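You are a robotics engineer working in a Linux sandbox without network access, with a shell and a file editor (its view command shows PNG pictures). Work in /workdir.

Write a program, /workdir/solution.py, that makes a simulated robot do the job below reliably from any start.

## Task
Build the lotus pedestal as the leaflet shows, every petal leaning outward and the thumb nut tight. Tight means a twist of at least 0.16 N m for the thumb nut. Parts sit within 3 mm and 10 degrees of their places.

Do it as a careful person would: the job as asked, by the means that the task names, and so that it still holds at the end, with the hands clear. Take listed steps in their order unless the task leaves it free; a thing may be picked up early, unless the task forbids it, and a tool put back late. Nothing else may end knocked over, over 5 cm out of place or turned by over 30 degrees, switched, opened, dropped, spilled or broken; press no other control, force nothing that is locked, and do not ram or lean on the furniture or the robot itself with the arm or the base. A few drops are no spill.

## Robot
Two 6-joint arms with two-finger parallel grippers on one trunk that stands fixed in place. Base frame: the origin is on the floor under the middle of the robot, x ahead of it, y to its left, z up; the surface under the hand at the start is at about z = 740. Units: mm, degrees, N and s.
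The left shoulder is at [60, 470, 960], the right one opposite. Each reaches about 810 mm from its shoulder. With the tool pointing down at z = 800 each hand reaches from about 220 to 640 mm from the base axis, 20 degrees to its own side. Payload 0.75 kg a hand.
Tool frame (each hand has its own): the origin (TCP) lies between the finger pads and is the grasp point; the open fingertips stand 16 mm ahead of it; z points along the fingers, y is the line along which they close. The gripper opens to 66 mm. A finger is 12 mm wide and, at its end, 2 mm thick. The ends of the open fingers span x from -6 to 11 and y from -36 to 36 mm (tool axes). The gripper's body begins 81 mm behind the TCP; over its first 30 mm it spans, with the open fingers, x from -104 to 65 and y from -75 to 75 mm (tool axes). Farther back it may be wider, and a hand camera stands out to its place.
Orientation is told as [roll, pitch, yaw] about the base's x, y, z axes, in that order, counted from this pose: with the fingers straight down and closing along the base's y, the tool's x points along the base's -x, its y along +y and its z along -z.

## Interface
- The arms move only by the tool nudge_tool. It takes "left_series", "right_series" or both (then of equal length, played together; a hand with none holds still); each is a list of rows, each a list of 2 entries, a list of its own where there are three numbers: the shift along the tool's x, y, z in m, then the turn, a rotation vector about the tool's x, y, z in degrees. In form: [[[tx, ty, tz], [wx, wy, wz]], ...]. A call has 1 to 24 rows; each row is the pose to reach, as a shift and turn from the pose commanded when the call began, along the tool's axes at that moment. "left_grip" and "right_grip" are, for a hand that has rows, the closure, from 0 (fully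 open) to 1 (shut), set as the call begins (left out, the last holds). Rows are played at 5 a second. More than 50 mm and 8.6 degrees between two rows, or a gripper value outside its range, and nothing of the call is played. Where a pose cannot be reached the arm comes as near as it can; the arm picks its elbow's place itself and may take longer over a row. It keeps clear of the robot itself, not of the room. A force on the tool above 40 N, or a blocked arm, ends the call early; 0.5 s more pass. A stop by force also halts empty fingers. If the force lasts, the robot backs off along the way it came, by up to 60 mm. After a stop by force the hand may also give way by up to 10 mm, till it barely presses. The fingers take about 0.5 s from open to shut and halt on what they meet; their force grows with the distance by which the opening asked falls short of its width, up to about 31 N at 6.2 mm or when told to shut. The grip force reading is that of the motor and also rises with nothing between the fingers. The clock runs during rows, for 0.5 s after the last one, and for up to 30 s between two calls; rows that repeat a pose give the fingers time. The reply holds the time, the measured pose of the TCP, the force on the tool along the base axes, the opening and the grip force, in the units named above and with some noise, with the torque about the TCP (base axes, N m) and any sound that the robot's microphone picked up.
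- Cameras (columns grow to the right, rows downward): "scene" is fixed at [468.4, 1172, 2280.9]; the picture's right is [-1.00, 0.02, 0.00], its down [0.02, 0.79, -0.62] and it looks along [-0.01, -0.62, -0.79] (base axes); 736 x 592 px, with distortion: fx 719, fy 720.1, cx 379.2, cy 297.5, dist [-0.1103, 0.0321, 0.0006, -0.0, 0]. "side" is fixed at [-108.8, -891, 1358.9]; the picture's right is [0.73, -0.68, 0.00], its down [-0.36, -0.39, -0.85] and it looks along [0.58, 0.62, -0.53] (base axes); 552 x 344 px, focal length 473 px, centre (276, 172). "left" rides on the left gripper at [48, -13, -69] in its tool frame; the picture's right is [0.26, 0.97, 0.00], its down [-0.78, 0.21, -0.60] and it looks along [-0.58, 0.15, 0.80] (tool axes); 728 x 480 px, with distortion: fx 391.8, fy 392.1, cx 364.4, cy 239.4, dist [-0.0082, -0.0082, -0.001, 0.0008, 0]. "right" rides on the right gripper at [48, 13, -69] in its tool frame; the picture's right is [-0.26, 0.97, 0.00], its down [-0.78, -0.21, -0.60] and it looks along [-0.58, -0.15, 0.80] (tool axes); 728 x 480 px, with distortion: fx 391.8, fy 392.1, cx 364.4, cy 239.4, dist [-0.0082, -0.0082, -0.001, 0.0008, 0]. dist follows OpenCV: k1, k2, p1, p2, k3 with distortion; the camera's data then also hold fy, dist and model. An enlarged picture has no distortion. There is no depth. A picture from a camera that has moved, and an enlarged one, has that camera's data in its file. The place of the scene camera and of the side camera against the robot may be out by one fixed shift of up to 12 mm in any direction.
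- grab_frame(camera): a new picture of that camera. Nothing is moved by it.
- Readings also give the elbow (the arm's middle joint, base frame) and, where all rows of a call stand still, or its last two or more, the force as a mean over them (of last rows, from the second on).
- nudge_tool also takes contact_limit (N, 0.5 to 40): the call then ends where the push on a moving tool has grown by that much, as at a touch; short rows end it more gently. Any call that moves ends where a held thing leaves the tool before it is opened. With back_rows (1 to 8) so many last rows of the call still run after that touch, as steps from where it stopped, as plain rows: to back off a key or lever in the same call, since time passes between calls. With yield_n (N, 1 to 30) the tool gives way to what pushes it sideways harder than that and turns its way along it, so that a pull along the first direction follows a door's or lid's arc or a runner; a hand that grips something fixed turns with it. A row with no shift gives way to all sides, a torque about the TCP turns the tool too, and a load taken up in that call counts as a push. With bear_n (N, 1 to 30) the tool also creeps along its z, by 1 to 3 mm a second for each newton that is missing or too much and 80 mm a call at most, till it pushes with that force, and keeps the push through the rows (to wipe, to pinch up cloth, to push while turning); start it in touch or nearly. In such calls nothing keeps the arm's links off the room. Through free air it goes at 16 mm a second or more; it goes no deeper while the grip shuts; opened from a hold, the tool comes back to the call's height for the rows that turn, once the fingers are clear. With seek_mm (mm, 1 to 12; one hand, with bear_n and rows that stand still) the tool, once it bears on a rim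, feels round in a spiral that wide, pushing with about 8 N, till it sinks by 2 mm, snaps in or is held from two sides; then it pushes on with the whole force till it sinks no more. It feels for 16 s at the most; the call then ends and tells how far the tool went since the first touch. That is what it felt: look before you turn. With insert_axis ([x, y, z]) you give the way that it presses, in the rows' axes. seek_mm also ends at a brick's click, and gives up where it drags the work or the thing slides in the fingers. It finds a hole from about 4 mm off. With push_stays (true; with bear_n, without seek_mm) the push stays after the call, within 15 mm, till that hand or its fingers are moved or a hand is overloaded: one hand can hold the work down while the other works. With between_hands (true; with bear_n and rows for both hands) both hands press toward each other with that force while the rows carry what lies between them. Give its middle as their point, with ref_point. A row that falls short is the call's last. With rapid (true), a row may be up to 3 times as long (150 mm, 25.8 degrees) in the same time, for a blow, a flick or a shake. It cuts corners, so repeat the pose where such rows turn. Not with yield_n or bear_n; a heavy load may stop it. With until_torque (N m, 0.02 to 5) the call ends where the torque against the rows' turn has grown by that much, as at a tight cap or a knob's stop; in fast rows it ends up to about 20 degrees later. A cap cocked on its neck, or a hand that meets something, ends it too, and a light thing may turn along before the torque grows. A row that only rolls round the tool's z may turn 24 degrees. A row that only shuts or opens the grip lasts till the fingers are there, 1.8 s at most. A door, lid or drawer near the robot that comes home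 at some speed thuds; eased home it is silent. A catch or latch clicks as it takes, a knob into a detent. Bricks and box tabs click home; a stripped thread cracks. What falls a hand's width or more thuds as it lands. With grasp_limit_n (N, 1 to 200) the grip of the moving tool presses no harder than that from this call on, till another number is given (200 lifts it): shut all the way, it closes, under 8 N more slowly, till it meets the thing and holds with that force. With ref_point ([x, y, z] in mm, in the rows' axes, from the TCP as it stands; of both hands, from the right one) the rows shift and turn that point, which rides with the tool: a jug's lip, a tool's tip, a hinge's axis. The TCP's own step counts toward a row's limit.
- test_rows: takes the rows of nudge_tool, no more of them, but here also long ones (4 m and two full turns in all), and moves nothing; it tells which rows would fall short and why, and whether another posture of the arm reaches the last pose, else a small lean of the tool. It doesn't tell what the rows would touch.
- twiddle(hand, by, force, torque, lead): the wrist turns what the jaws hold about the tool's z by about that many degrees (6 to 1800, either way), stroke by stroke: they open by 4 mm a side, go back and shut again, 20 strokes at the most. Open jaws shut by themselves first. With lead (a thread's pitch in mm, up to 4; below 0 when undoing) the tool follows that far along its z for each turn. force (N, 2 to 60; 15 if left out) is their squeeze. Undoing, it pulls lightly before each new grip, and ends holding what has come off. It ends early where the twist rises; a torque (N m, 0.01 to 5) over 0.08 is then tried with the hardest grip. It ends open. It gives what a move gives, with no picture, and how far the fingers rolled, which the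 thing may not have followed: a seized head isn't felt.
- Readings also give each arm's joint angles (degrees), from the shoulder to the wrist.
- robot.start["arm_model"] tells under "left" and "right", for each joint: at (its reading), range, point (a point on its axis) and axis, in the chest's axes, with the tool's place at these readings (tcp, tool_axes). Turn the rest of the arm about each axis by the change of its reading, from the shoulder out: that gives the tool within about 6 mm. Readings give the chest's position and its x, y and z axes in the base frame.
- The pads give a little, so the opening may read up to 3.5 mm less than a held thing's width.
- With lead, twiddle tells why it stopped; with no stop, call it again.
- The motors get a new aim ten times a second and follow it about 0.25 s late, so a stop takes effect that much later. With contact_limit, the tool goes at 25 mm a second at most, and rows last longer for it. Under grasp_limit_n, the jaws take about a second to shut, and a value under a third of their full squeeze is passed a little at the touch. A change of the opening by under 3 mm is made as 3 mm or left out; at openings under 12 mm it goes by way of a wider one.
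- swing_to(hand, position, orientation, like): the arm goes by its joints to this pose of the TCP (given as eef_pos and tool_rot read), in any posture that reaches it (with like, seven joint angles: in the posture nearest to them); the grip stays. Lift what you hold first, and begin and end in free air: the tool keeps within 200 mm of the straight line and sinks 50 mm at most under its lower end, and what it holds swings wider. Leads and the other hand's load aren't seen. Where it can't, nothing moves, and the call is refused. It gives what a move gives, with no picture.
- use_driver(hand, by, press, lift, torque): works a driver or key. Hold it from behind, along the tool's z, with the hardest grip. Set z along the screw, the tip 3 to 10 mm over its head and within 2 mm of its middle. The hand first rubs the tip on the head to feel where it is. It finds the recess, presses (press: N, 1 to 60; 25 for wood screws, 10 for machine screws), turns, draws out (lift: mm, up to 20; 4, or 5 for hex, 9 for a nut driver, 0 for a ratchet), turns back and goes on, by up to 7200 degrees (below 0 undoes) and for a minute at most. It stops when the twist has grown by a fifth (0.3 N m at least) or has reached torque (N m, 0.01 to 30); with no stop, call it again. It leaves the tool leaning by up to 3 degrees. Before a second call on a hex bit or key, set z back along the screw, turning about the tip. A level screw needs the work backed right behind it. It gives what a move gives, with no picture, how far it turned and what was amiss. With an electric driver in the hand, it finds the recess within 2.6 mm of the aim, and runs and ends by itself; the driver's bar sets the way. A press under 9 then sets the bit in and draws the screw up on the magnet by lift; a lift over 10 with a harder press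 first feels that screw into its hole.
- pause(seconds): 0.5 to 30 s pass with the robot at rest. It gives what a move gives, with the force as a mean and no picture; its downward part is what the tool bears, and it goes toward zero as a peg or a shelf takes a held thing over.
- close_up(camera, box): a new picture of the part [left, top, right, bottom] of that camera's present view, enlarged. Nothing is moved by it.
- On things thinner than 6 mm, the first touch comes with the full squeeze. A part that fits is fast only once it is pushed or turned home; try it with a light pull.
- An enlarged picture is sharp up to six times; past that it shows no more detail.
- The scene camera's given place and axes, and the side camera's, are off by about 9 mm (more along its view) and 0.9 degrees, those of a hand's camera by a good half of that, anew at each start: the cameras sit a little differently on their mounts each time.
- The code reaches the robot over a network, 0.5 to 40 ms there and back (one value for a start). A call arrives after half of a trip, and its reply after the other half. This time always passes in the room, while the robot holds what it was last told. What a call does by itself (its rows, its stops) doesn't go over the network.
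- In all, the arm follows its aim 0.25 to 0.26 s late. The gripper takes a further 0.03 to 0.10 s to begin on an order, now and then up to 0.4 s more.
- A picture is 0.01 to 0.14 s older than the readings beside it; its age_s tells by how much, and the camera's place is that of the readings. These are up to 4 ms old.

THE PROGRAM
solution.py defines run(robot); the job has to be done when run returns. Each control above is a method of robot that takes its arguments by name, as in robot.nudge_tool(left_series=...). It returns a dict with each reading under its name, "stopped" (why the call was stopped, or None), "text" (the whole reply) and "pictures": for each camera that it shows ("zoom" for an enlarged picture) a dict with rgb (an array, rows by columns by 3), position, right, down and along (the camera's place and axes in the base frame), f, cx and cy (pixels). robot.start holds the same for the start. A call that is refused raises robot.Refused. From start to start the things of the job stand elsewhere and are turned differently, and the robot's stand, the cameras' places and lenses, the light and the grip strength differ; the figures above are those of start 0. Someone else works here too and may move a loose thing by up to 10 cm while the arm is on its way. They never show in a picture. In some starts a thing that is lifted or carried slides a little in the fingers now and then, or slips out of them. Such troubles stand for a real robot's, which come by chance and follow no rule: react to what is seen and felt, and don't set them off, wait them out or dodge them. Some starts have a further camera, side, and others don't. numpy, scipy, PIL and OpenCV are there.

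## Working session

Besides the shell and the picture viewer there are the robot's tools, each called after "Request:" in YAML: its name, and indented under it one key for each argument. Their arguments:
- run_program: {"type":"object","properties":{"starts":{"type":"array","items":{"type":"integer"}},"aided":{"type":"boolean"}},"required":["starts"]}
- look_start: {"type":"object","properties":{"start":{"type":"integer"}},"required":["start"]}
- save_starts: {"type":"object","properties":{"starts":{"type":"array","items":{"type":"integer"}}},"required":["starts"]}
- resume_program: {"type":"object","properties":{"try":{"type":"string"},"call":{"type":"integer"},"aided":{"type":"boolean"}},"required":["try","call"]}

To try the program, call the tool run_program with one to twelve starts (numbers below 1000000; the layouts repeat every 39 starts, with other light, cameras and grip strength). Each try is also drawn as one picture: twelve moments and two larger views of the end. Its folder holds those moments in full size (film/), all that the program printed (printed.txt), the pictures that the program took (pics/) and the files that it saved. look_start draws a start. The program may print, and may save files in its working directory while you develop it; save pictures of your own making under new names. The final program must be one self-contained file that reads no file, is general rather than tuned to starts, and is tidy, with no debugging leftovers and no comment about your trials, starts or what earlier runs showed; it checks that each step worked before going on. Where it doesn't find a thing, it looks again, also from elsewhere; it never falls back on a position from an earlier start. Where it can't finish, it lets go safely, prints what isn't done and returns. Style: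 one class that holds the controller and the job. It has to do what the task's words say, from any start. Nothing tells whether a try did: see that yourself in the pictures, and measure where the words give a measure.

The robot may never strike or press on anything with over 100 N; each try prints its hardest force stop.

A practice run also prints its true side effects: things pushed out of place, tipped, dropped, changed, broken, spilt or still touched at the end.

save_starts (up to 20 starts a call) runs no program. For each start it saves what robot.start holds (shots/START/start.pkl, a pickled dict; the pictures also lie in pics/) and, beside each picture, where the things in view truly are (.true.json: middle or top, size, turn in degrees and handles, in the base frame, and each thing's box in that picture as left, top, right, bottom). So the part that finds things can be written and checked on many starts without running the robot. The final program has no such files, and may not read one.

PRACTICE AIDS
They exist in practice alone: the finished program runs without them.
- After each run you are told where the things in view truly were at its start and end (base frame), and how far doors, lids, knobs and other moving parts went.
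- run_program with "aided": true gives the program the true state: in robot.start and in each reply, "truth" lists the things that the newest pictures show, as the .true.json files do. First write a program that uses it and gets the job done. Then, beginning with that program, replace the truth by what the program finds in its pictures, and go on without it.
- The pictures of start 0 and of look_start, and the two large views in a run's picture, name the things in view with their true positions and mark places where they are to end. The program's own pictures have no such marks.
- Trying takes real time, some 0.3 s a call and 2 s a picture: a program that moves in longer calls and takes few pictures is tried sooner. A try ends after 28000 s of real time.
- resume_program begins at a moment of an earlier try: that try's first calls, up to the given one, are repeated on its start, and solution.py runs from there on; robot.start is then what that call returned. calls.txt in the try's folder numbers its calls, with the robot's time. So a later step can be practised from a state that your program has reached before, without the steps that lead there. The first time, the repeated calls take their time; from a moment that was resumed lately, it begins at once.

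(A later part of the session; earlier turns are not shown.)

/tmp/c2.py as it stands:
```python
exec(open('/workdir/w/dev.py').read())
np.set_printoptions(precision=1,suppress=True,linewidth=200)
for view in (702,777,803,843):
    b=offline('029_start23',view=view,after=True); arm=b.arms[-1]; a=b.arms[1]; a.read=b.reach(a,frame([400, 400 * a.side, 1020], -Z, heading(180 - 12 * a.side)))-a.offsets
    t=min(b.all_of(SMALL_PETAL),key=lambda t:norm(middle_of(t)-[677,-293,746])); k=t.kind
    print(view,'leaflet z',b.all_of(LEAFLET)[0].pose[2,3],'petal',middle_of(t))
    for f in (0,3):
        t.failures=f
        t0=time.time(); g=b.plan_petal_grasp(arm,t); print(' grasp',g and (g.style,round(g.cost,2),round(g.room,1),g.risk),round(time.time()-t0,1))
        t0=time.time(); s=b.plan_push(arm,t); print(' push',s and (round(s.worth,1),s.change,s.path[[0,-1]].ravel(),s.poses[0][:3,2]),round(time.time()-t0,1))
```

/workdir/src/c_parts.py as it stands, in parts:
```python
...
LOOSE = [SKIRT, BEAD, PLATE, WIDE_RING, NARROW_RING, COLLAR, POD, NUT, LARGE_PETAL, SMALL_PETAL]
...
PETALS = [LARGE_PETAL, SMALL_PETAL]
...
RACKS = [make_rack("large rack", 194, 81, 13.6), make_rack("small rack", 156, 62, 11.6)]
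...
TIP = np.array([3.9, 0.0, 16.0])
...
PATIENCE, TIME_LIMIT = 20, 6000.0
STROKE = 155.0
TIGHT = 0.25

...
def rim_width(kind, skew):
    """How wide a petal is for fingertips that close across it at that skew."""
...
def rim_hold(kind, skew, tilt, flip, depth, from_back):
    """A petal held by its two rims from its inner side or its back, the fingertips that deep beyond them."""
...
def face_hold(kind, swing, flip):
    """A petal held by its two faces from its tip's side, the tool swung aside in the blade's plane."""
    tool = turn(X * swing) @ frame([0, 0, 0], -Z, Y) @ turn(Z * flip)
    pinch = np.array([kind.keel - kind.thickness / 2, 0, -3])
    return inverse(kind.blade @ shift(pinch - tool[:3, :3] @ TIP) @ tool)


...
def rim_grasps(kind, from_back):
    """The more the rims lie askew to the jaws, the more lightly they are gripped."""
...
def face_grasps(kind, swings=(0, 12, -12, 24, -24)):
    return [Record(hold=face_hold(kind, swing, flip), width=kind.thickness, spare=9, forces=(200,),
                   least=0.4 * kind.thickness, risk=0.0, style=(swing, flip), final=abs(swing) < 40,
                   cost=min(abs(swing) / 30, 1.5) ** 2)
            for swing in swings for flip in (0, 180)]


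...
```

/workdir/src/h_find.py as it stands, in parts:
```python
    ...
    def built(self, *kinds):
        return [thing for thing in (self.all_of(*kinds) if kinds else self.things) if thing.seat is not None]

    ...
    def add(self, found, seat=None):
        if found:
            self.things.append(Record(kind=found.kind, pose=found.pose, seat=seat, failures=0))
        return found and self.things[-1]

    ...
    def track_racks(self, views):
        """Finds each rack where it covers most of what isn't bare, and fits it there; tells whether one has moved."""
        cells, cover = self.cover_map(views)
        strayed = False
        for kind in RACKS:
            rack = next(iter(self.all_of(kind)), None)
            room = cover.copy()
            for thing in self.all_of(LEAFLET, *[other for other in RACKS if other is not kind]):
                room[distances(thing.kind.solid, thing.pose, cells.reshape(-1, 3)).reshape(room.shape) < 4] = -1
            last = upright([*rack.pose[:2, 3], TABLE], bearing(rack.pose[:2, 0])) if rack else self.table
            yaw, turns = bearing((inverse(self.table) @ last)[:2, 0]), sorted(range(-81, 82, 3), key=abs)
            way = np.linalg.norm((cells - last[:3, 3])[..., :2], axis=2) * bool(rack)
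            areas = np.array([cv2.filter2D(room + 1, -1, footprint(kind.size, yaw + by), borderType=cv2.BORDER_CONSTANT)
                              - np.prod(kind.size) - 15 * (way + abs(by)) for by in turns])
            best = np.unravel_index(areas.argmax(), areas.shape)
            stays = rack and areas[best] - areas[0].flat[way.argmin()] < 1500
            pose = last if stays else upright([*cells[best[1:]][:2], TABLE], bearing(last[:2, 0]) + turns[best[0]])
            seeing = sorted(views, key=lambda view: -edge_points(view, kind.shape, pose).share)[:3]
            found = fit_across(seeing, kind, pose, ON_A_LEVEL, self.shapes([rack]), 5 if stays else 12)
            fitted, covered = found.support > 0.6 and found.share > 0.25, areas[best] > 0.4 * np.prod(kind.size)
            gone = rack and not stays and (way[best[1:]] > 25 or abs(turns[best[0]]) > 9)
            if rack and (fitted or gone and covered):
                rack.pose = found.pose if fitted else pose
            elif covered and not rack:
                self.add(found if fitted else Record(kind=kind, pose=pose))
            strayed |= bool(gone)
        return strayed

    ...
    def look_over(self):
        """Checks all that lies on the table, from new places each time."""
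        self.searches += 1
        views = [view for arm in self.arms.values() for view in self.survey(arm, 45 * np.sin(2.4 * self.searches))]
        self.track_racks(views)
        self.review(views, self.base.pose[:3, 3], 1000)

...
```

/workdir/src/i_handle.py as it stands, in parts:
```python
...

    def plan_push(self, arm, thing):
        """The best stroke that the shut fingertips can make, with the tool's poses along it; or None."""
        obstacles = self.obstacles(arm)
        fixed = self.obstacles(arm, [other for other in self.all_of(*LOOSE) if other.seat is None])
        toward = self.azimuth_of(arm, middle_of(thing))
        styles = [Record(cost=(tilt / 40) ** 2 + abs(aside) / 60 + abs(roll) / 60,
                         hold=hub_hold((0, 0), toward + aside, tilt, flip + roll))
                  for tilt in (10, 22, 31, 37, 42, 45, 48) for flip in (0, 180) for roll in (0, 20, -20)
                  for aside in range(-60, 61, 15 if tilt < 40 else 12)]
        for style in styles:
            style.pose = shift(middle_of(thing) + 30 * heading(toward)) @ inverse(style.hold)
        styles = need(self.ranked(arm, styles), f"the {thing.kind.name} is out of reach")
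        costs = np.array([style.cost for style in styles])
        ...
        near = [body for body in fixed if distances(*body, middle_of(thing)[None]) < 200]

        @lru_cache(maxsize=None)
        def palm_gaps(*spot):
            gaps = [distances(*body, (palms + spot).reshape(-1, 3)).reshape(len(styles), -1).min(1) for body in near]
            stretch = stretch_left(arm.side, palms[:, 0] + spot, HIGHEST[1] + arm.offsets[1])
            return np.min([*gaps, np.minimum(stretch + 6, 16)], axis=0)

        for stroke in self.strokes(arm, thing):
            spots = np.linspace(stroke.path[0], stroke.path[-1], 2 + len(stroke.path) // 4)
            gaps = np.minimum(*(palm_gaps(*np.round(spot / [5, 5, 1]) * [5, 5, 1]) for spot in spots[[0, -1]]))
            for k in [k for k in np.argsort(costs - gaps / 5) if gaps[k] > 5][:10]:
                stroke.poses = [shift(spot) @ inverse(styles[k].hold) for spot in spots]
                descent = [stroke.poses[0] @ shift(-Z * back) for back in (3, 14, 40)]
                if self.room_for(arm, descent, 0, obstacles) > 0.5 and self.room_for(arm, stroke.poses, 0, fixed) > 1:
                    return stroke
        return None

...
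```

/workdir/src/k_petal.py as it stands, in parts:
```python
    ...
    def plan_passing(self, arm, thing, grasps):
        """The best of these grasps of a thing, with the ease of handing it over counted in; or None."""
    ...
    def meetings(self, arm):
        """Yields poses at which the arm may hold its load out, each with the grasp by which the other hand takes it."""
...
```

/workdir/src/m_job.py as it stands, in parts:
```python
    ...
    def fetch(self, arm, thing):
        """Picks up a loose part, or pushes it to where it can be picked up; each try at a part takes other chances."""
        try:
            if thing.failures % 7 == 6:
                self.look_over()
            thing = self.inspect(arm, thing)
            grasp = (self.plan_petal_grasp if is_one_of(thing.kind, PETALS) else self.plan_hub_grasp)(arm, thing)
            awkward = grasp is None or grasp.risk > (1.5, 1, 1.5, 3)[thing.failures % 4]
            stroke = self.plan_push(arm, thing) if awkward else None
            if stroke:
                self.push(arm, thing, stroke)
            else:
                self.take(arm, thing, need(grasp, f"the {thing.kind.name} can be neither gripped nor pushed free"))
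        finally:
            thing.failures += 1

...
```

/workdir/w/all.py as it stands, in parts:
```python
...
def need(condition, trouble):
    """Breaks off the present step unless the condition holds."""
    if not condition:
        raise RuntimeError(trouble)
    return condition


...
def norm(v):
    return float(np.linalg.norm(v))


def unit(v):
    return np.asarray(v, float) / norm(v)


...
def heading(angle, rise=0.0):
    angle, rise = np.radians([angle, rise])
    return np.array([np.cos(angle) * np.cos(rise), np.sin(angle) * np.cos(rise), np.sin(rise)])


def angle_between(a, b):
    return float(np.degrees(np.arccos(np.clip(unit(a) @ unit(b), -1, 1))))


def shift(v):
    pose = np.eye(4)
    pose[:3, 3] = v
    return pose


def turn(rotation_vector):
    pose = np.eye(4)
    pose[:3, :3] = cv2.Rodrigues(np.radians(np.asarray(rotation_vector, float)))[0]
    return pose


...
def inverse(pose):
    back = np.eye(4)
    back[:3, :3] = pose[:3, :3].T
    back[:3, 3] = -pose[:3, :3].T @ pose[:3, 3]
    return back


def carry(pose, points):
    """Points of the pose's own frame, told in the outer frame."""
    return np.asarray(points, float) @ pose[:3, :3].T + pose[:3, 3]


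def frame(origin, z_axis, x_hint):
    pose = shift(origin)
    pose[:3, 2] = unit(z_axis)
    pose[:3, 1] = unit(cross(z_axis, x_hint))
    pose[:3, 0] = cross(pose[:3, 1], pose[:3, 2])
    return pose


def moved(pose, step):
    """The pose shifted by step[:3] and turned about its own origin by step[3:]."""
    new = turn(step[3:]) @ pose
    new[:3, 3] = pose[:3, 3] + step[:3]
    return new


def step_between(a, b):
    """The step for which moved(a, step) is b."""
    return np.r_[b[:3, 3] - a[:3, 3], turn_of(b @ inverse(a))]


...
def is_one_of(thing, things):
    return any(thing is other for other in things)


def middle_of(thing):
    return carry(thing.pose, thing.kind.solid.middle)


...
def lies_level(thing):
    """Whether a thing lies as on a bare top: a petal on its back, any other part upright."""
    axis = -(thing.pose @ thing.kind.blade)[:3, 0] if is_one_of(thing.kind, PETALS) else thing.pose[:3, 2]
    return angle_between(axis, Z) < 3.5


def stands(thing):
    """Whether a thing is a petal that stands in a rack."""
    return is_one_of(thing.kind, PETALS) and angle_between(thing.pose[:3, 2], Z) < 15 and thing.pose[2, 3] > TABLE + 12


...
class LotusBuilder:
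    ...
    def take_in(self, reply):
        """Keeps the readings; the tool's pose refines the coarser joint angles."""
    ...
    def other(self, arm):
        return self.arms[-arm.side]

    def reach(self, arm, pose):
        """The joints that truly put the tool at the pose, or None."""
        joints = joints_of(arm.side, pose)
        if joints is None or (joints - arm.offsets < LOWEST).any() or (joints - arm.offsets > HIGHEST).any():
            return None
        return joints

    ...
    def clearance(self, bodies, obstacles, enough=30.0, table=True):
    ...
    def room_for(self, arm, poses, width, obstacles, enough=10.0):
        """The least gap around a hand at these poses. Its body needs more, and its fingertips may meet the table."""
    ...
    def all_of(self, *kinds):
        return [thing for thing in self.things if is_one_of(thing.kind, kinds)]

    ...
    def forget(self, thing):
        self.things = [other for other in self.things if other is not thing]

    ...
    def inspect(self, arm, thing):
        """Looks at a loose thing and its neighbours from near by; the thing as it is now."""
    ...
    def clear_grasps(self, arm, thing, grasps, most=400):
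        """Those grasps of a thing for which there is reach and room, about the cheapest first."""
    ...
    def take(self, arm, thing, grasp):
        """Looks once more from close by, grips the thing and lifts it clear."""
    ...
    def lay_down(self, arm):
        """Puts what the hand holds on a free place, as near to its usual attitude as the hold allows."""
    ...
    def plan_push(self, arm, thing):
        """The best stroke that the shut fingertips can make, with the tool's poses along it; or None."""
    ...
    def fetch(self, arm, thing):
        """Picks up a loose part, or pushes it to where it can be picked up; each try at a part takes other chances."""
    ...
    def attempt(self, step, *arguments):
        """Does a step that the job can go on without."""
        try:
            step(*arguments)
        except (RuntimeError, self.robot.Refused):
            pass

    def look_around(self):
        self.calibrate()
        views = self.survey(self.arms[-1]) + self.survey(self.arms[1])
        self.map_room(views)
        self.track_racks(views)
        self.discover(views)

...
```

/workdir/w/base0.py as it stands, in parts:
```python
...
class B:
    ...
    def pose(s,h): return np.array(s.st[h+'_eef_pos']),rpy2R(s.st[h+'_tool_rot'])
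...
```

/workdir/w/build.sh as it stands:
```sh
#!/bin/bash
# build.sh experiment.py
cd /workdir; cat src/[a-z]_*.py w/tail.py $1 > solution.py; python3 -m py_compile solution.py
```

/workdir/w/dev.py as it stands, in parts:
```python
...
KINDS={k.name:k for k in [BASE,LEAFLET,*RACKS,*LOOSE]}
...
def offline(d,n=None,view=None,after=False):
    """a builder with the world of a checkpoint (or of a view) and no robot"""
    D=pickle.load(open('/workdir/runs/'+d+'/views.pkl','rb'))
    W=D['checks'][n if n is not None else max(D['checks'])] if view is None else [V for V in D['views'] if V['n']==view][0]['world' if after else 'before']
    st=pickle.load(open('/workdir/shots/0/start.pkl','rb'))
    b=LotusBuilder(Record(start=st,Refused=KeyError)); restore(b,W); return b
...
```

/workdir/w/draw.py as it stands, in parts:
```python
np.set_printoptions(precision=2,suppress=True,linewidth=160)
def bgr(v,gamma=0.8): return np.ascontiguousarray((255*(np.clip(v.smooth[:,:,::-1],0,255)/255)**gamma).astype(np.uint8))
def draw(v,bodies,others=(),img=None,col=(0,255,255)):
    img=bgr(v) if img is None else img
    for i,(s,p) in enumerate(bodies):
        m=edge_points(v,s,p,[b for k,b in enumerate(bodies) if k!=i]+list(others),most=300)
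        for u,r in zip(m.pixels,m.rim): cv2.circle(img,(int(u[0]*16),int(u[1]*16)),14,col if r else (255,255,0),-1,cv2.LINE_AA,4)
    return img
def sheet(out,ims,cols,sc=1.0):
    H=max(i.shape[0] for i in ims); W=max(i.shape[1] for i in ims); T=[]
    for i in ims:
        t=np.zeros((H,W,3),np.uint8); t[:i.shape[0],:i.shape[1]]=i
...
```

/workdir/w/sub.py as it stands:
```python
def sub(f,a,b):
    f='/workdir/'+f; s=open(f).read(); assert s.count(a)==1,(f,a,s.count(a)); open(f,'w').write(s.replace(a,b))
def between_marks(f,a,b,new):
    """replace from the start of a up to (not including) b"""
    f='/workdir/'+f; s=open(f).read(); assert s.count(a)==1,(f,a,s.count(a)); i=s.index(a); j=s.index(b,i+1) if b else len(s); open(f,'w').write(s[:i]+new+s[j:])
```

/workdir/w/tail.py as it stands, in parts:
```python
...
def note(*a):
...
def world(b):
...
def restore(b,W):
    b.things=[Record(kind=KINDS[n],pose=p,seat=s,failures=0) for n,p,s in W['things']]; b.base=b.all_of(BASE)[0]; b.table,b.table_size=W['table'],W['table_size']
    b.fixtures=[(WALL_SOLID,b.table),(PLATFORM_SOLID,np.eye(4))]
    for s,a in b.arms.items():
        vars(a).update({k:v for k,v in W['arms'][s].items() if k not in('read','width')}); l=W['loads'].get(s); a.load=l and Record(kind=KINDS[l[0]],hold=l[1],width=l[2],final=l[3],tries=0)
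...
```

View /tmp/o.png

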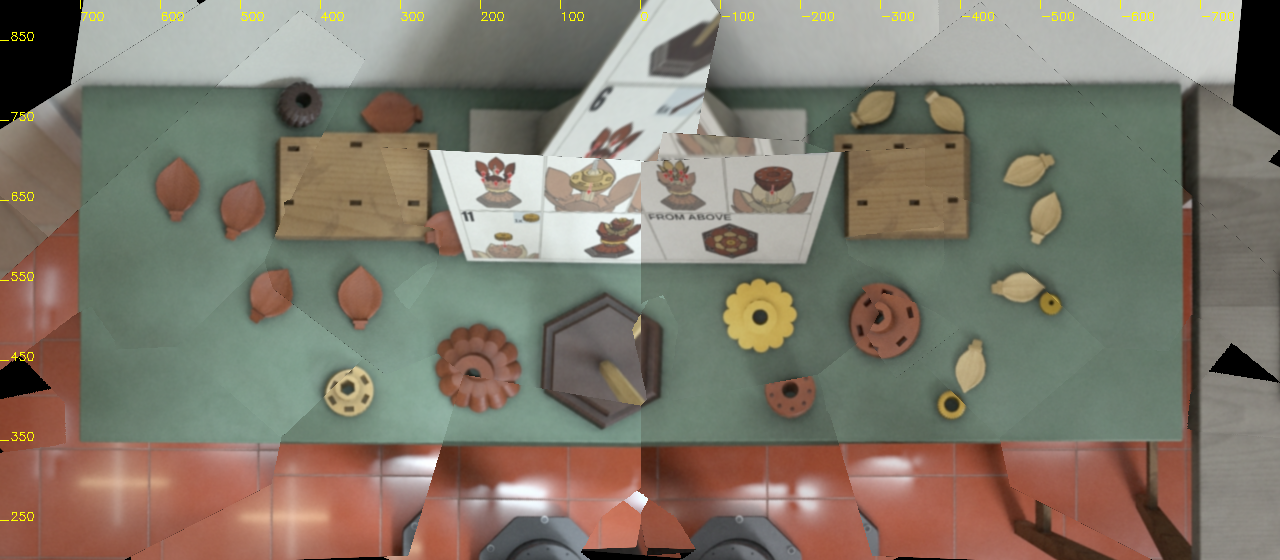

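```bash
cd /workdir && cat > /tmp/e4.py <<'E'
exec(open('/workdir/w/sub.py').read())
between_marks('src/c_parts.py','def rim_hold(','def face_hold(','''def rim_hold(kind, skew, tilt, flip, lean, depth, from_back):
    """A petal held by its two rims from its inner side or its back, the fingertips that deep beyond them.

    The tool tilts about the line along which it closes, and leans toward one of the rims.
    """
    tool = turn(X * skew) @ frame([0, 0, 0], X, -Z) @ turn(Y * tilt) @ turn(Z * flip) @ turn(X * lean)
    corner = TIP + X * 5.4 * np.clip(tool[0, 0] / 0.35, -1, 1)
    lowest = tool[0, :3] @ (TIP - corner) + 5.4 * abs(tool[0, 0])
    tool = shift(np.array([depth - lowest, 0, 1]) - tool[:3, :3] @ corner) @ tool
    return inverse(kind.blade @ turn(Z * 180 * from_back) @ tool)


''')
between_marks('src/c_parts.py','def rim_grasps(','def face_grasps(','''def rim_grasps(kind, from_back, lean):
    """The more the rims lie askew to the jaws, the more lightly they are gripped."""
    widths = {skew * sign: rim_width(kind, skew) for skew in kind.risks for sign in (1, -1)}
    depths = (3.6, 2.2) if from_back else (kind.keel - 0.8, 3.8)
    return [Record(hold=rim_hold(kind, skew, tilt, flip, lean, depth, from_back), width=width, spare=spare,
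                   forces=(8, 18) if kind.risks[abs(skew)] < 0.45 else (9,), least=0.65 * width,
                   risk=kind.risks[abs(skew)] + abs(lean) / 12, style=(skew, tilt, flip, lean), final=False,
                   cost=kind.risks[abs(skew)] + abs(lean) / 6 + (tilt / 50) ** 2 + 0.4 * extra + 0.5 * (spare < 5))
            for skew, width in widths.items() for flip in (0, 180)
            for tilt in (0, 15, -15, 27, -27, 36, -36, 43, -43, 48, -48)
            for extra, depth in enumerate(depths) for spare in (6, 3.5)]


''')
between_marks('src/k_petal.py','''        """By its faces if the petal stands free''','    def meetings(','''        """By its faces if the petal stands free; else by its rims or from the side, in a tight spot with a lean."""
        kind, from_back = thing.kind, (thing.pose @ thing.kind.blade)[2, 0] > 0.3
        grasps = [grasp for grasp in islice(self.clear_grasps(arm, thing, face_grasps(kind)), 4) if grasp.room > 1.5]
        if not grasps:
            grasps = [self.plan_passing(arm, thing, rim_grasps(kind, from_back, 0)
                                        + face_grasps(kind, (36, -36, 55, -55, 80, -80)))]
        if grasps[0] is None or grasps[0].risk > 1:
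            grasps += [self.plan_passing(arm, thing, rim_grasps(kind, from_back, lean)) for lean in (6, -6)]
        return min(filter(None, grasps), key=lambda grasp: grasp.cost, default=None)

''')
E
python3 /tmp/e4.py; python3 /tmp/c2.py | grep -v push; cat > /tmp/g6.py <<'E'
exec(open('/workdir/w/dev.py').read())
np.set_printoptions(precision=1,suppress=True,linewidth=200)
for pull in (0,35):
    b=offline('025_start6',73)
    for a in b.arms.values(): a.read=b.reach(a,frame([400, 400 * a.side, 1020], -Z, heading(180 - 12 * a.side)))-a.offsets
    for r in b.all_of(*RACKS): r.pose=shift(-X*pull)@r.pose
    hard=[t for t in b.all_of(*LOOSE) if middle_of(t)[0]>740]
    b.things=[t for t in b.things if is_one_of(t,hard) or not is_one_of(t.kind,LOOSE)]
    hard.sort(key=lambda t:-abs(middle_of(t)[1]))
    for t in hard:
        arm=b.arms[1 if middle_of(t)[1]>0 else -1]
        for k in range(5):
            t.failures=k
            g=(b.plan_petal_grasp if is_one_of(t.kind,PETALS) else b.plan_hub_grasp)(arm,t)
            s=b.plan_push(arm,t) if g is None or g.risk>1.5 else None
            print(pull,t.kind.name,middle_of(t),'grasp',g and (g.style,round(g.cost,1),round(g.room,1),g.risk),'push',s and (round(s.worth,1),s.change[[0,1,5]]))
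            if s:
                m=shift(middle_of(t)); t.pose=moved(m,s.change)@inverse(m)@t.pose
            elif g: break
        b.forget(t)
E
python3 /tmp/g6.py
```

```text
702 leaflet z 742.2313198642576 petal [ 654.2 -295.   745.1]
 grasp ((-45, 36, 0, 0), np.float64(6.88), 1.9, 2.6) 0.7
 grasp ((-45, 36, 0, 0), np.float64(6.88), 1.9, 2.6) 0.8
777 leaflet z 742.2313198642576 petal [ 654.1 -295.   745. ]
 grasp ((-30, 43, 180, -6), np.float64(6.61), 0.9, 0.8) 0.8
 grasp ((-30, 43, 180, -6), np.float64(6.61), 0.9, 0.8) 0.9
803 leaflet z 742.2313198642576 petal [ 651.  -280.   744.9]
 grasp ((-45, 43, 180, -6), np.float64(8.82), 1.0, 3.1) 0.7
 grasp ((-45, 43, 180, -6), np.float64(8.82), 1.0, 3.1) 0.7
843 leaflet z 742.2313198642576 petal [ 651.  -280.2  745. ]
 grasp ((-45, 43, 180, -6), np.float64(8.9), 0.7, 3.1) 0.8
 grasp ((-45, 43, 180, -6), np.float64(8.9), 0.7, 3.1) 0.7
0 ribbed bead [764.7 428.2 750.5] grasp ((45, 0), np.float64(2.2), 5.7, 0.0) push None
0 small petal [ 758.4 -383.2  744.7] grasp ((30, 36, 0, 6), np.float64(7.1), 1.2, 0.8) push None
0 large petal [751.4 313.  746.1] grasp None push (np.float64(15.9), array([ 2.6, 25. , 47. ]))
0 large petal [754.  338.  746.1] grasp ((-45, 36, 0, 0), np.float64(6.8), 1.3, 1.4) push None
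0 small petal [ 761.8 -294.7  744.7] grasp None push (np.float64(8.5), array([-0.9, -9.9, 33. ]))
0 small petal [ 760.9 -304.6  744.7] grasp None push None
0 small petal [ 760.9 -304.6  744.7] grasp None push None
0 small petal [ 760.9 -304.6  744.7] grasp None push (np.float64(-0.3), array([-0.9, 11. , 16. ]))
0 small petal [ 760.  -293.6  744.7] grasp None push (np.float64(0.6), array([-0.3, 11.5, 18.1]))
35 ribbed bead [764.7 428.2 750.5] grasp ((45, 0), np.float64(1.9), 9.2, 0.0) push None
35 small petal [ 758.4 -383.2  744.7] grasp ((30, 36, 180, 0), np.float64(4.2), 9.1, 0.3) push None
35 large petal [751.4 313.  746.1] grasp ((-57, 43, 180, 0), np.float64(7.5), 3.5, 2.6) push (np.float64(23.6), array([ -12.6,   47. , -106. ]))
35 large petal [738.8 359.9 746.1] grasp ((0, -36, 0, 0), np.float64(1.3), 6.3, 0.0) push None
35 small petal [ 761.8 -294.7  744.7] grasp None push (np.float64(14.3), array([-7.1, -7.1, 52.1]))
35 small petal [ 754.8 -301.8  744.7] grasp ((-15, -43, 0, 0), np.float64(2.8), 6.0, 0.5) push None
```

```bash
cd /workdir && cat > /tmp/e5.py <<'E'
exec(open('/workdir/w/sub.py').read())
sub('src/i_handle.py','''    def plan_push(self, arm, thing):
        """The best stroke that the shut fingertips can make, with the tool's poses along it; or None."""
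        obstacles = self.obstacles(arm)
        fixed = self.obstacles(arm, [other for other in self.all_of(*LOOSE) if other.seat is None])
''','''    def plan_push(self, arm, thing, strokes):
        """The first of the strokes at a thing that the shut fingertips can make, with the tool's poses; or None."""
        obstacles = self.obstacles(arm)
        fixed = self.obstacles(arm, [thing] + [other for other in self.all_of(*LOOSE) if other.seat is None])
''')
sub('src/i_handle.py','''        for stroke in self.strokes(arm, thing):
''','''        for stroke in strokes:
''')
s=open('/workdir/src/i_handle.py').read()
s=s.rstrip('\n')+'''

    def widen_gap(self, arm, thing):
        """Draws a rack that hems a thing in a little toward the robot; False if there is none or it has to stay."""
        for rack in self.all_of(*RACKS):
            x, y, _ = carry(inverse(rack.pose), middle_of(thing))
            edge, way = rack.kind.size[0] / 2, -rack.pose[:3, 0]
            length = RACK_LEEWAY - norm((rack.pose - rack.home)[:2, 3])
            drawn = [(rack.kind.solid, shift(way * length + 5 * Z) @ rack.pose)]
            if (x < edge - 15 or abs(y) > rack.kind.size[1] / 2 + 40 or length < 18 or rack.failures > 2
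                    or self.clearance(drawn, [(other.kind.solid, other.pose) for other in self.built()]) < 3):
                continue
            starts = [carry(rack.pose, [edge + behind, aside * np.sign(y), height]) for aside in (6, 14, -3, 22, -12)
                      for behind in range(12, 34, 3) for height in (9, 12, 15)]
            strokes = [Record(path=np.array([start, start + way * (length + 3)]), change=np.r_[way * length, 0, 0, 0])
                       for start in starts]
            stroke = self.plan_push(arm, rack, strokes)
            if stroke:
                rack.failures += 1
                self.push(arm, rack, stroke)
                self.look_over()
                return True
        return False
'''
open('/workdir/src/i_handle.py','w').write(s)
sub('src/c_parts.py','''STROKE = 155.0
''','''RACK_LEEWAY = 35.0
STROKE = 155.0
''')
sub('src/h_find.py','''Record(kind=found.kind, pose=found.pose, seat=seat, failures=0))''','''Record(kind=found.kind, pose=found.pose, home=found.pose, seat=seat, failures=0))''')
sub('src/h_find.py','''                rack.pose = found.pose if fitted else pose
''','''                rack.pose = found.pose if fitted else pose
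                rack.home = rack.pose if gone and not rack.failures else rack.home
''')
sub('src/m_job.py','''            stroke = self.plan_push(arm, thing) if awkward else None
            if stroke:
''','''            stroke = self.plan_push(arm, thing, self.strokes(arm, thing)) if awkward else None
            cramped = awkward or grasp.room < 2.5
            if cramped and (stroke is None or stroke.worth < 20 or thing.failures > 2) and self.widen_gap(arm, thing):
                return
            if stroke:
''')
sub('w/dev.py',"Record(kind=KINDS[n],pose=p,seat=s,failures=0)","Record(kind=KINDS[n],pose=p,home=p,seat=s,failures=0)")
E
python3 /tmp/e5.py; cat w/tail.py | head -70; cat > /tmp/p6.py <<'E'
exec(open('/workdir/w/dev.py').read())
np.set_printoptions(precision=1,suppress=True,linewidth=200)
for b in (offline('025_start6',73),offline('029_start23',view=702,after=True)):
    for a in b.arms.values(): a.read=b.reach(a,frame([400, 400 * a.side, 1020], -Z, heading(180 - 12 * a.side)))-a.offsets
    b.look_over=lambda:None
    def push(arm,rack,s):
        print('  pull',rack.kind.name,carry(inverse(rack.pose),s.path).ravel(),'z',s.poses[0][:3,2],'y',s.poses[0][:3,1],'tilt',angle_between(s.poses[0][:3,2],-Z))
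        body=[(rack.kind.solid,rack.pose)]; way=unit(s.change[:3])
        print('  touch after',next(k for k in range(60) if b.room_for(arm,[shift(way*k-1.5*Z)@s.poses[0]],0,body)<=0.1))
    b.push=push
    for t in [t for t in b.all_of(*LOOSE) if t.seat is None and middle_of(t)[0]>b.table[0,3]-70]:
        t0=time.time(); print(t.kind.name,middle_of(t)); print(' ',b.widen_gap(b.arms[1 if middle_of(t)[1]>0 else -1],t),round(time.time()-t0,1))
E
python3 /tmp/p6.py
```

```text
# ======================= development harness
import pickle, time, sys, os, traceback
exec(open('/workdir/w/draw.py').read())
class Spy:
    def __init__(s,robot): s.r=robot; s.start=robot.start; s.Refused=robot.Refused; s.log=[]; s.n=0; s.last=robot.start; s.truth=robot.start.get('truth'); s.t0=time.time()
    def __getattr__(s,name):
        def call(**kw):
            if name not in('grab_frame','close_up'): flush_snaps()
            s.n+=1; r=getattr(s.r,name)(**kw); e={k:v for k,v in r.items() if k not in('pictures','truth')}; e['call']=name; e['n']=s.n
            e['kw']={k:(v if 'series' not in k else len(v)) for k,v in kw.items()}; s.log.append(e)
            if 'time_s' in r: s.last=r
            if 'truth' in r: s.truth=r['truth']
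            if r.get('stopped'): note('STOPPED',name,r['stopped'])
            for line in r.get('text','').split('\n'):
                if 'out of reach' in line: note('SHORT',line[-110:])
            for line in r.get('text','').split('\n'):
                if 'sound' in line or 'heard' in line: note('SOUND',line)
            return r
        return call
LOG=open('log.txt','w'); SPY=None; VIEWS=[]; PENDING=[]; B=None; STACKN=[]; KINDS={k.name:k for k in [BASE,LEAFLET,*RACKS,*LOOSE]}
def short(x):
    if isinstance(x,(float,np.floating)): return f'{x:.2f}'
    if isinstance(x,np.ndarray): return short(np.r_[x[:3,3],turn_of(x)]) if x.shape==(4,4) else '['+' '.join(f'{v:.1f}' for v in x.ravel()[:8])+']'
    if isinstance(x,Record):
        if hasattr(x,'smooth'): return f'view{getattr(x,"n","")}'
        if hasattr(x,'name'): return x.name
        if hasattr(x,'rise'): return f'sup={x.support:.2f} share={x.share:.2f} rise={x.rise:.1f}'
        if hasattr(x,'kind') and hasattr(x,'pose'): return f'{getattr(x.kind,"name","")}@{short(x.pose[:3,3])}'
        return '{'+' '.join(f'{k}={short(v)}' for k,v in vars(x).items() if k in('style','cost','room','drop','width','opening','worth','change'))+'}'
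    if isinstance(x,(list,tuple)): return '('+','.join(short(v) for v in x[:6])+')'
    return str(x)
def note(*a):
    print(f"[{SPY.n} {SPY.last['time_s']:.0f}s]"+' '*len(STACKN),*[short(x) for x in a],file=LOG,flush=True)
def world(b):
    return dict(things=[(t.kind.name,t.pose,t.seat) for t in b.things],loads={s:(a.load.kind.name,a.load.hold,a.load.width,a.load.final) for s,a in b.arms.items() if a.load},table=b.table,table_size=b.table_size,
                arms={s:{k:v for k,v in vars(a).items() if k not in('lens','load')} for s,a in b.arms.items()})
def flush_snaps():
    while PENDING:
        v,V=PENDING.pop(0); V['world']=world(B); V['true_pose']=v.pose
        if v.smooth is None or B.table is None: continue
        bodies=B.shapes()+[(a.load.kind.shape,B.tool(a)@a.load.hold) for a in B.arms.values() if a.load]
        cv2.imwrite(f'd{v.n:04d}.jpg',label(draw(v,bodies),f'{v.n} {V["tag"]}'),[1,80])
_look=LotusBuilder.look
def look(self,arm,*a,**k):
    v=_look(self,arm,*a,**k); v.n=SPY.n
    V=dict(n=SPY.n,side=arm.side,read=arm.read,pose=v.pose,reported=v.reported,f=v.f,middle=v.middle,tools={s:self.tool(x) for s,x in self.arms.items()},widths={s:x.width for s,x in self.arms.items()},truth=SPY.truth,tag=STACKN[-1] if STACKN else None,before=world(self))
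    VIEWS.append(V); PENDING.append((v,V))
    return v
LotusBuilder.look=look
_play=LotusBuilder.play
def play(self,aims,*a,**k):
    r=_play(self,aims,*a,**k); SPY.log[-1]['aim']={s:a.aim.copy() for s,a in self.arms.items()}; SPY.log[-1]['read']={s:a.read.copy() for s,a in self.arms.items()}; SPY.log[-1]['tag']=STACKN[-1] if STACKN else None
    return r
LotusBuilder.play=play
def traced(name,enter):
    f=getattr(LotusBuilder,name)
    def g(self,*a,**k):
        if enter: note('>',name,*a[:3]); STACKN.append(name)
        t0=time.process_time(); h=[x.load.hold for x in a[:1] if name=='measure_load' and x.load]
        try: r=f(self,*a,**k)
        except Exception as e:
            if not getattr(e,'told',0): note('!!',name,repr(e)); e.told=1; flush_snaps()
            raise
        finally:
            if enter: STACKN.pop()
        dt=time.process_time()-t0
        if not enter: note(name,*[x for x in a[:1] if isinstance(x,Record)],'->',r,*([step_between(h[0],a[0].load.hold)] if h and a[0].load else []),*([f'cpu {dt:.0f}'] if dt>3 else []))
        return r
large petal [751.4 313.  746.1]
  pull large rack [74. -6. 12. 36. -6. 12.] z [ 0.5 -0.1 -0.9] y [0.2 1.  0. ] tilt 30.999999999999993
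  touch after 0
  True 0.2
small petal [ 758.4 -383.2  744.7]
  pull small rack [74. -6. 12. 36. -6. 12.] z [ 0.5 -0.  -0.9] y [-0. -1.  0.] tilt 30.999999999999993
  touch after 0
  True 0.2
small petal [ 761.8 -294.7  744.7]
  pull small rack [74.  6. 12. 36.  6. 12.] z [ 0.5  0.3 -0.8] y [ 0.5 -0.9  0. ] tilt 37.0
  touch after 0
  True 0.2
ribbed bead [764.7 428.2 750.5]
  pull large rack [74.  6. 12. 36.  6. 12.] z [ 0.5 -0.1 -0.9] y [0.2 1.  0. ] tilt 30.999999999999993
  touch after 0
  True 0.1
small petal [ 672.6 -357.5  745. ]
  pull small rack [74.  6.  9. 36.  6.  9.] z [ 0.2 -0.1 -1. ] y [-0.4 -0.9  0. ] tilt 9.999999999999975
  touch after 1
  True 0.1
small petal [ 654.2 -295.   745.1]
  pull small rack [74.  6.  9. 36.  6.  9.] z [ 0.2 -0.1 -1. ] y [-0.4 -0.9  0. ] tilt 9.999999999999975
  touch after 1
  True 0.1
```

```bash
cd /workdir && cat > /tmp/e6.py <<'E'
exec(open('/workdir/w/sub.py').read())
sub('src/i_handle.py','def plan_push(self, arm, thing, strokes):','def plan_push(self, arm, thing, strokes, margin=0.5):')
sub('src/i_handle.py','''obstacles) > 0.5 and self.room_for(arm, stroke.poses''','''obstacles) > margin and self.room_for(arm, stroke.poses''')
sub('src/i_handle.py','''            stroke = self.plan_push(arm, rack, strokes)''','''            stroke = self.plan_push(arm, rack, strokes, 3)''')
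sub('src/i_handle.py','''for behind in range(12, 34, 3) for height in (9, 12, 15)]''','''for height in (10, 13) for behind in range(10, 34, 2)]''')
sub('src/i_handle.py','''way * (length + 3)''','''way * (length + 5)''')
E
python3 /tmp/e6.py; python3 /tmp/p6.py; sed -n 70,130p w/tail.py; cat w/x10.py | head -30
```

```text
large petal [751.4 313.  746.1]
  pull large rack [82. -6. 10. 42. -6. 10.] z [ 0.5 -0.3 -0.8] y [-0.4 -0.9  0. ] tilt 37.0
  touch after 3
  True 0.3
small petal [ 758.4 -383.2  744.7]
  pull small rack [82. -6. 10. 42. -6. 10.] z [ 0.5  0.3 -0.8] y [ 0.5 -0.9  0. ] tilt 37.0
  touch after 2
  True 0.3
small petal [ 761.8 -294.7  744.7]
  pull small rack [82.  6. 10. 42.  6. 10.] z [ 0.5  0.3 -0.8] y [ 0.5 -0.9  0. ] tilt 37.0
  touch after 2
  True 0.3
ribbed bead [764.7 428.2 750.5]
  pull large rack [80.  6. 10. 40.  6. 10.] z [ 0.5  0.  -0.9] y [ 0.1 -1.   0. ] tilt 30.999999999999993
  touch after 3
  True 0.2
small petal [ 672.6 -357.5  745. ]
  pull small rack [76.  6. 10. 36.  6. 10.] z [ 0.2 -0.1 -1. ] y [-0.4 -0.9  0. ] tilt 9.999999999999975
  touch after 4
  True 0.2
small petal [ 654.2 -295.   745.1]
  pull small rack [76.  6. 10. 36.  6. 10.] z [ 0.2 -0.1 -1. ] y [-0.4 -0.9  0. ] tilt 9.999999999999975
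  touch after 4
  True 0.2
        return r
    setattr(LotusBuilder,name,g)
for n in 'calibrate tour_base survey search_for look_over unplug inspect take lay_down push count_petals put_on_post confirm_seated arrange_base shift_base hand_over insert confirm_petal set_on_stud turn_nut straddle tighten fetch locate_base'.split():
    if hasattr(LotusBuilder,n): traced(n,True)
for n in 'plan_hub_grasp plan_petal_grasp measure_load true_view lower peck settle grip sits_on_stud edge_away anchor add identify_afresh sight_nut plan_push stands_on_ring petal_in touch_down track_racks'.split(): traced(n,False)
_advance=LotusBuilder.advance; CHECK={}
def advance(self,kind):
    CHECK[SPY.n]=world(self); dump(self)
    return _advance(self,kind)
LotusBuilder.advance=advance
def dump(b):
    pickle.dump(SPY.log,open('log.pkl','wb')); pickle.dump(dict(views=VIEWS,checks=CHECK,cal={s:(a.offsets,a.mount) for s,a in b.arms.items()}),open('views.pkl','wb'))
def restore(b,W):
    b.things=[Record(kind=KINDS[n],pose=p,seat=s,failures=0) for n,p,s in W['things']]; b.base=b.all_of(BASE)[0]; b.table,b.table_size=W['table'],W['table_size']
    b.fixtures=[(WALL_SOLID,b.table),(PLATFORM_SOLID,np.eye(4))]
    for s,a in b.arms.items():
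        vars(a).update({k:v for k,v in W['arms'][s].items() if k not in('read','width')}); l=W['loads'].get(s); a.load=l and Record(kind=KINDS[l[0]],hold=l[1],width=l[2],final=l[3],tries=0)
def run(robot):
    global SPY,B
    SPY=Spy(robot)
    if 'arm_model' not in robot.start or robot.start.get('time_s',1)>0:
        SPY.start=SPY.last=dict(robot.pause(seconds=0.5)); SPY.start['pictures']={c:pickle.load(open('/workdir/shots/0/start.pkl','rb'))['pictures'][c] for c in('left','right')}
    B=b=LotusBuilder(SPY)
    try: experiment(b)
    except RuntimeError as e: print('gave up:',e)
    except Exception: print(traceback.format_exc()[-500:]); note(traceback.format_exc())
    flush_snaps(); dump(b)
    print('built',len(b.built())-1,'calls',SPY.n,'sim',SPY.last['time_s'],'real',round(time.time()-SPY.t0),'cpu',round(time.process_time()))
_meetings=LotusBuilder.meetings
def meetings(self,arm):
    for m in _meetings(self,arm): note('meeting',arm,'->',m); yield m
    note('meeting',arm,'-> None')
LotusBuilder.meetings=meetings
TIME_LIMIT=2400
START=int(os.getcwd().split('start')[-1].split('_')[0]) if 'start' in os.getcwd() else -1
def flip(b,kind):
    global final_grasps, usual_attitudes
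    b.persist(lambda: b.advance(kind), lambda: sum(bool(a.load) for a in b.arms.values()))
    arm=next(a for a in b.arms.values() if a.load); fg,ua=final_grasps,usual_attitudes
    try:
        final_grasps=lambda k:[g for g in upturned_grasps(k) if g.style[0]==180]
        arm.load.tries=1; b.hand_over(arm)
        usual_attitudes=lambda k:[turn(X*180)]
        t=b.lay_down(b.other(arm)); note('FLIPPED',t)
        if is_one_of(kind,[SKIRT,NUT,POD,NARROW_RING]): b.forget(t)
    finally: final_grasps,usual_attitudes=fg,ua
def flips(b):
    global PATIENCE
    PATIENCE=9
    b.look_around()
    for kind in STACK:
        b.attempt(flip,b,kind)
        if kind is POD: b.attempt(b.arrange_base)
        try: b.persist(lambda: b.advance(kind), lambda: len(b.built(kind)))
        except RuntimeError as e:
            print(kind.name,'gave up',e); b.clear_hands()
            if kind is not NUT:
                i=STACK.index(kind)
                for k in STACK[i+1:]: LEVELS[k.name]-=kind.height
    b.clear_hands()
def experiment(b):
    flips(b) if START in (8,20) else b.build()
    CHECK[SPY.n]=world(b)
```

```bash
cd /workdir && sed -i "s/for n in 'calibrate tour_base/for n in 'widen_gap calibrate tour_base/; s/Record(kind=KINDS\[n\],pose=p,seat=s,failures=0)/Record(kind=KINDS[n],pose=p,home=p,seat=s,failures=0)/" w/tail.py && cat > w/x13.py <<'E'
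START=int(os.getcwd().split('start')[-1].split('_')[0]) if 'start' in os.getcwd() else -1
def behind(b,t):
    return any(x>45 and abs(y)<r.kind.size[1]/2+35 for r in b.all_of(*RACKS) for x,y,_ in [carry(inverse(r.pose),middle_of(t))]) and not stands(t)
def channel(b):
    out=[]; done=[]
    hard=sorted([(t.kind,middle_of(t)) for t in b.all_of(*LOOSE) if behind(b,t)],key=lambda h:(h[1][1]>0,-abs(h[1][1]))); note('HARD',[h[1] for h in hard])
    for kind,m in hard:
        arm=b.arms[1 if m[1]>0 else -1]; n0=SPY.n
        near=lambda:min(b.all_of(kind),key=lambda t:norm(middle_of(t)-m))
        if arm.side not in done:
            done.append(arm.side)
            try: out.append(('pull',b.widen_gap(arm,near())))
            except RuntimeError as e: out.append(str(e))
            note('RACKS',[step_between(r.home,r.pose) for r in b.all_of(*RACKS)])
        for k in range(5):
            t=near(); CHECK[SPY.n]=world(b)
            try: b.fetch(arm,t)
            except RuntimeError: pass
            if arm.load or b.clock>430: break
            if is_one_of(t,b.things): m=middle_of(t)
        out.append((kind.name[:7],n0,k+1 if arm.load else 'FAIL'))
        if arm.load: b.attempt(b.lay_down,arm)
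        if b.clock>400: break
    print(out,[np.round(step_between(r.home,r.pose)[[0,1,5]]).tolist() for r in b.all_of(*RACKS)])
def leaning(b):
    rng=np.random.default_rng(START); out=[]
    while b.clock<420:
        kind=PETALS[rng.integers(2)]; skew=[0,30,15][rng.integers(3)]; tilt=[27,36,43][rng.integers(3)]
        arm=b.arms[kind.side]
        gs=lambda:[g for l in (6,-6) for g in rim_grasps(kind,False,l) if abs(g.style[0])==skew and abs(g.style[1])==tilt]
        thing=next((t for t in sorted(b.all_of(kind),key=lambda t:t.failures) if lies_level(t) and next(b.clear_grasps(arm,t,gs()),None)),None)
        if thing is None: b.take_in(b.robot.pause(seconds=1)); continue
        try:
            thing=b.inspect(arm,thing); thing.failures+=2
            b.take(arm,thing,need(next(b.clear_grasps(arm,thing,gs()),None),'no grasp'))
            b.lay_down(arm); out.append((kind.name[0],skew,tilt,'ok'))
        except RuntimeError as e: out.append((kind.name[0],skew,tilt,str(e)[-12:]))
    print(' '.join('%s%d/%d:%s'%o for o in out))
def experiment(b):
    b.look_around(); CHECK[SPY.n]=world(b)
    leaning(b) if START in (31,32,34) else channel(b)
E
bash w/build.sh w/x13.py
```

```text
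(no output)
```

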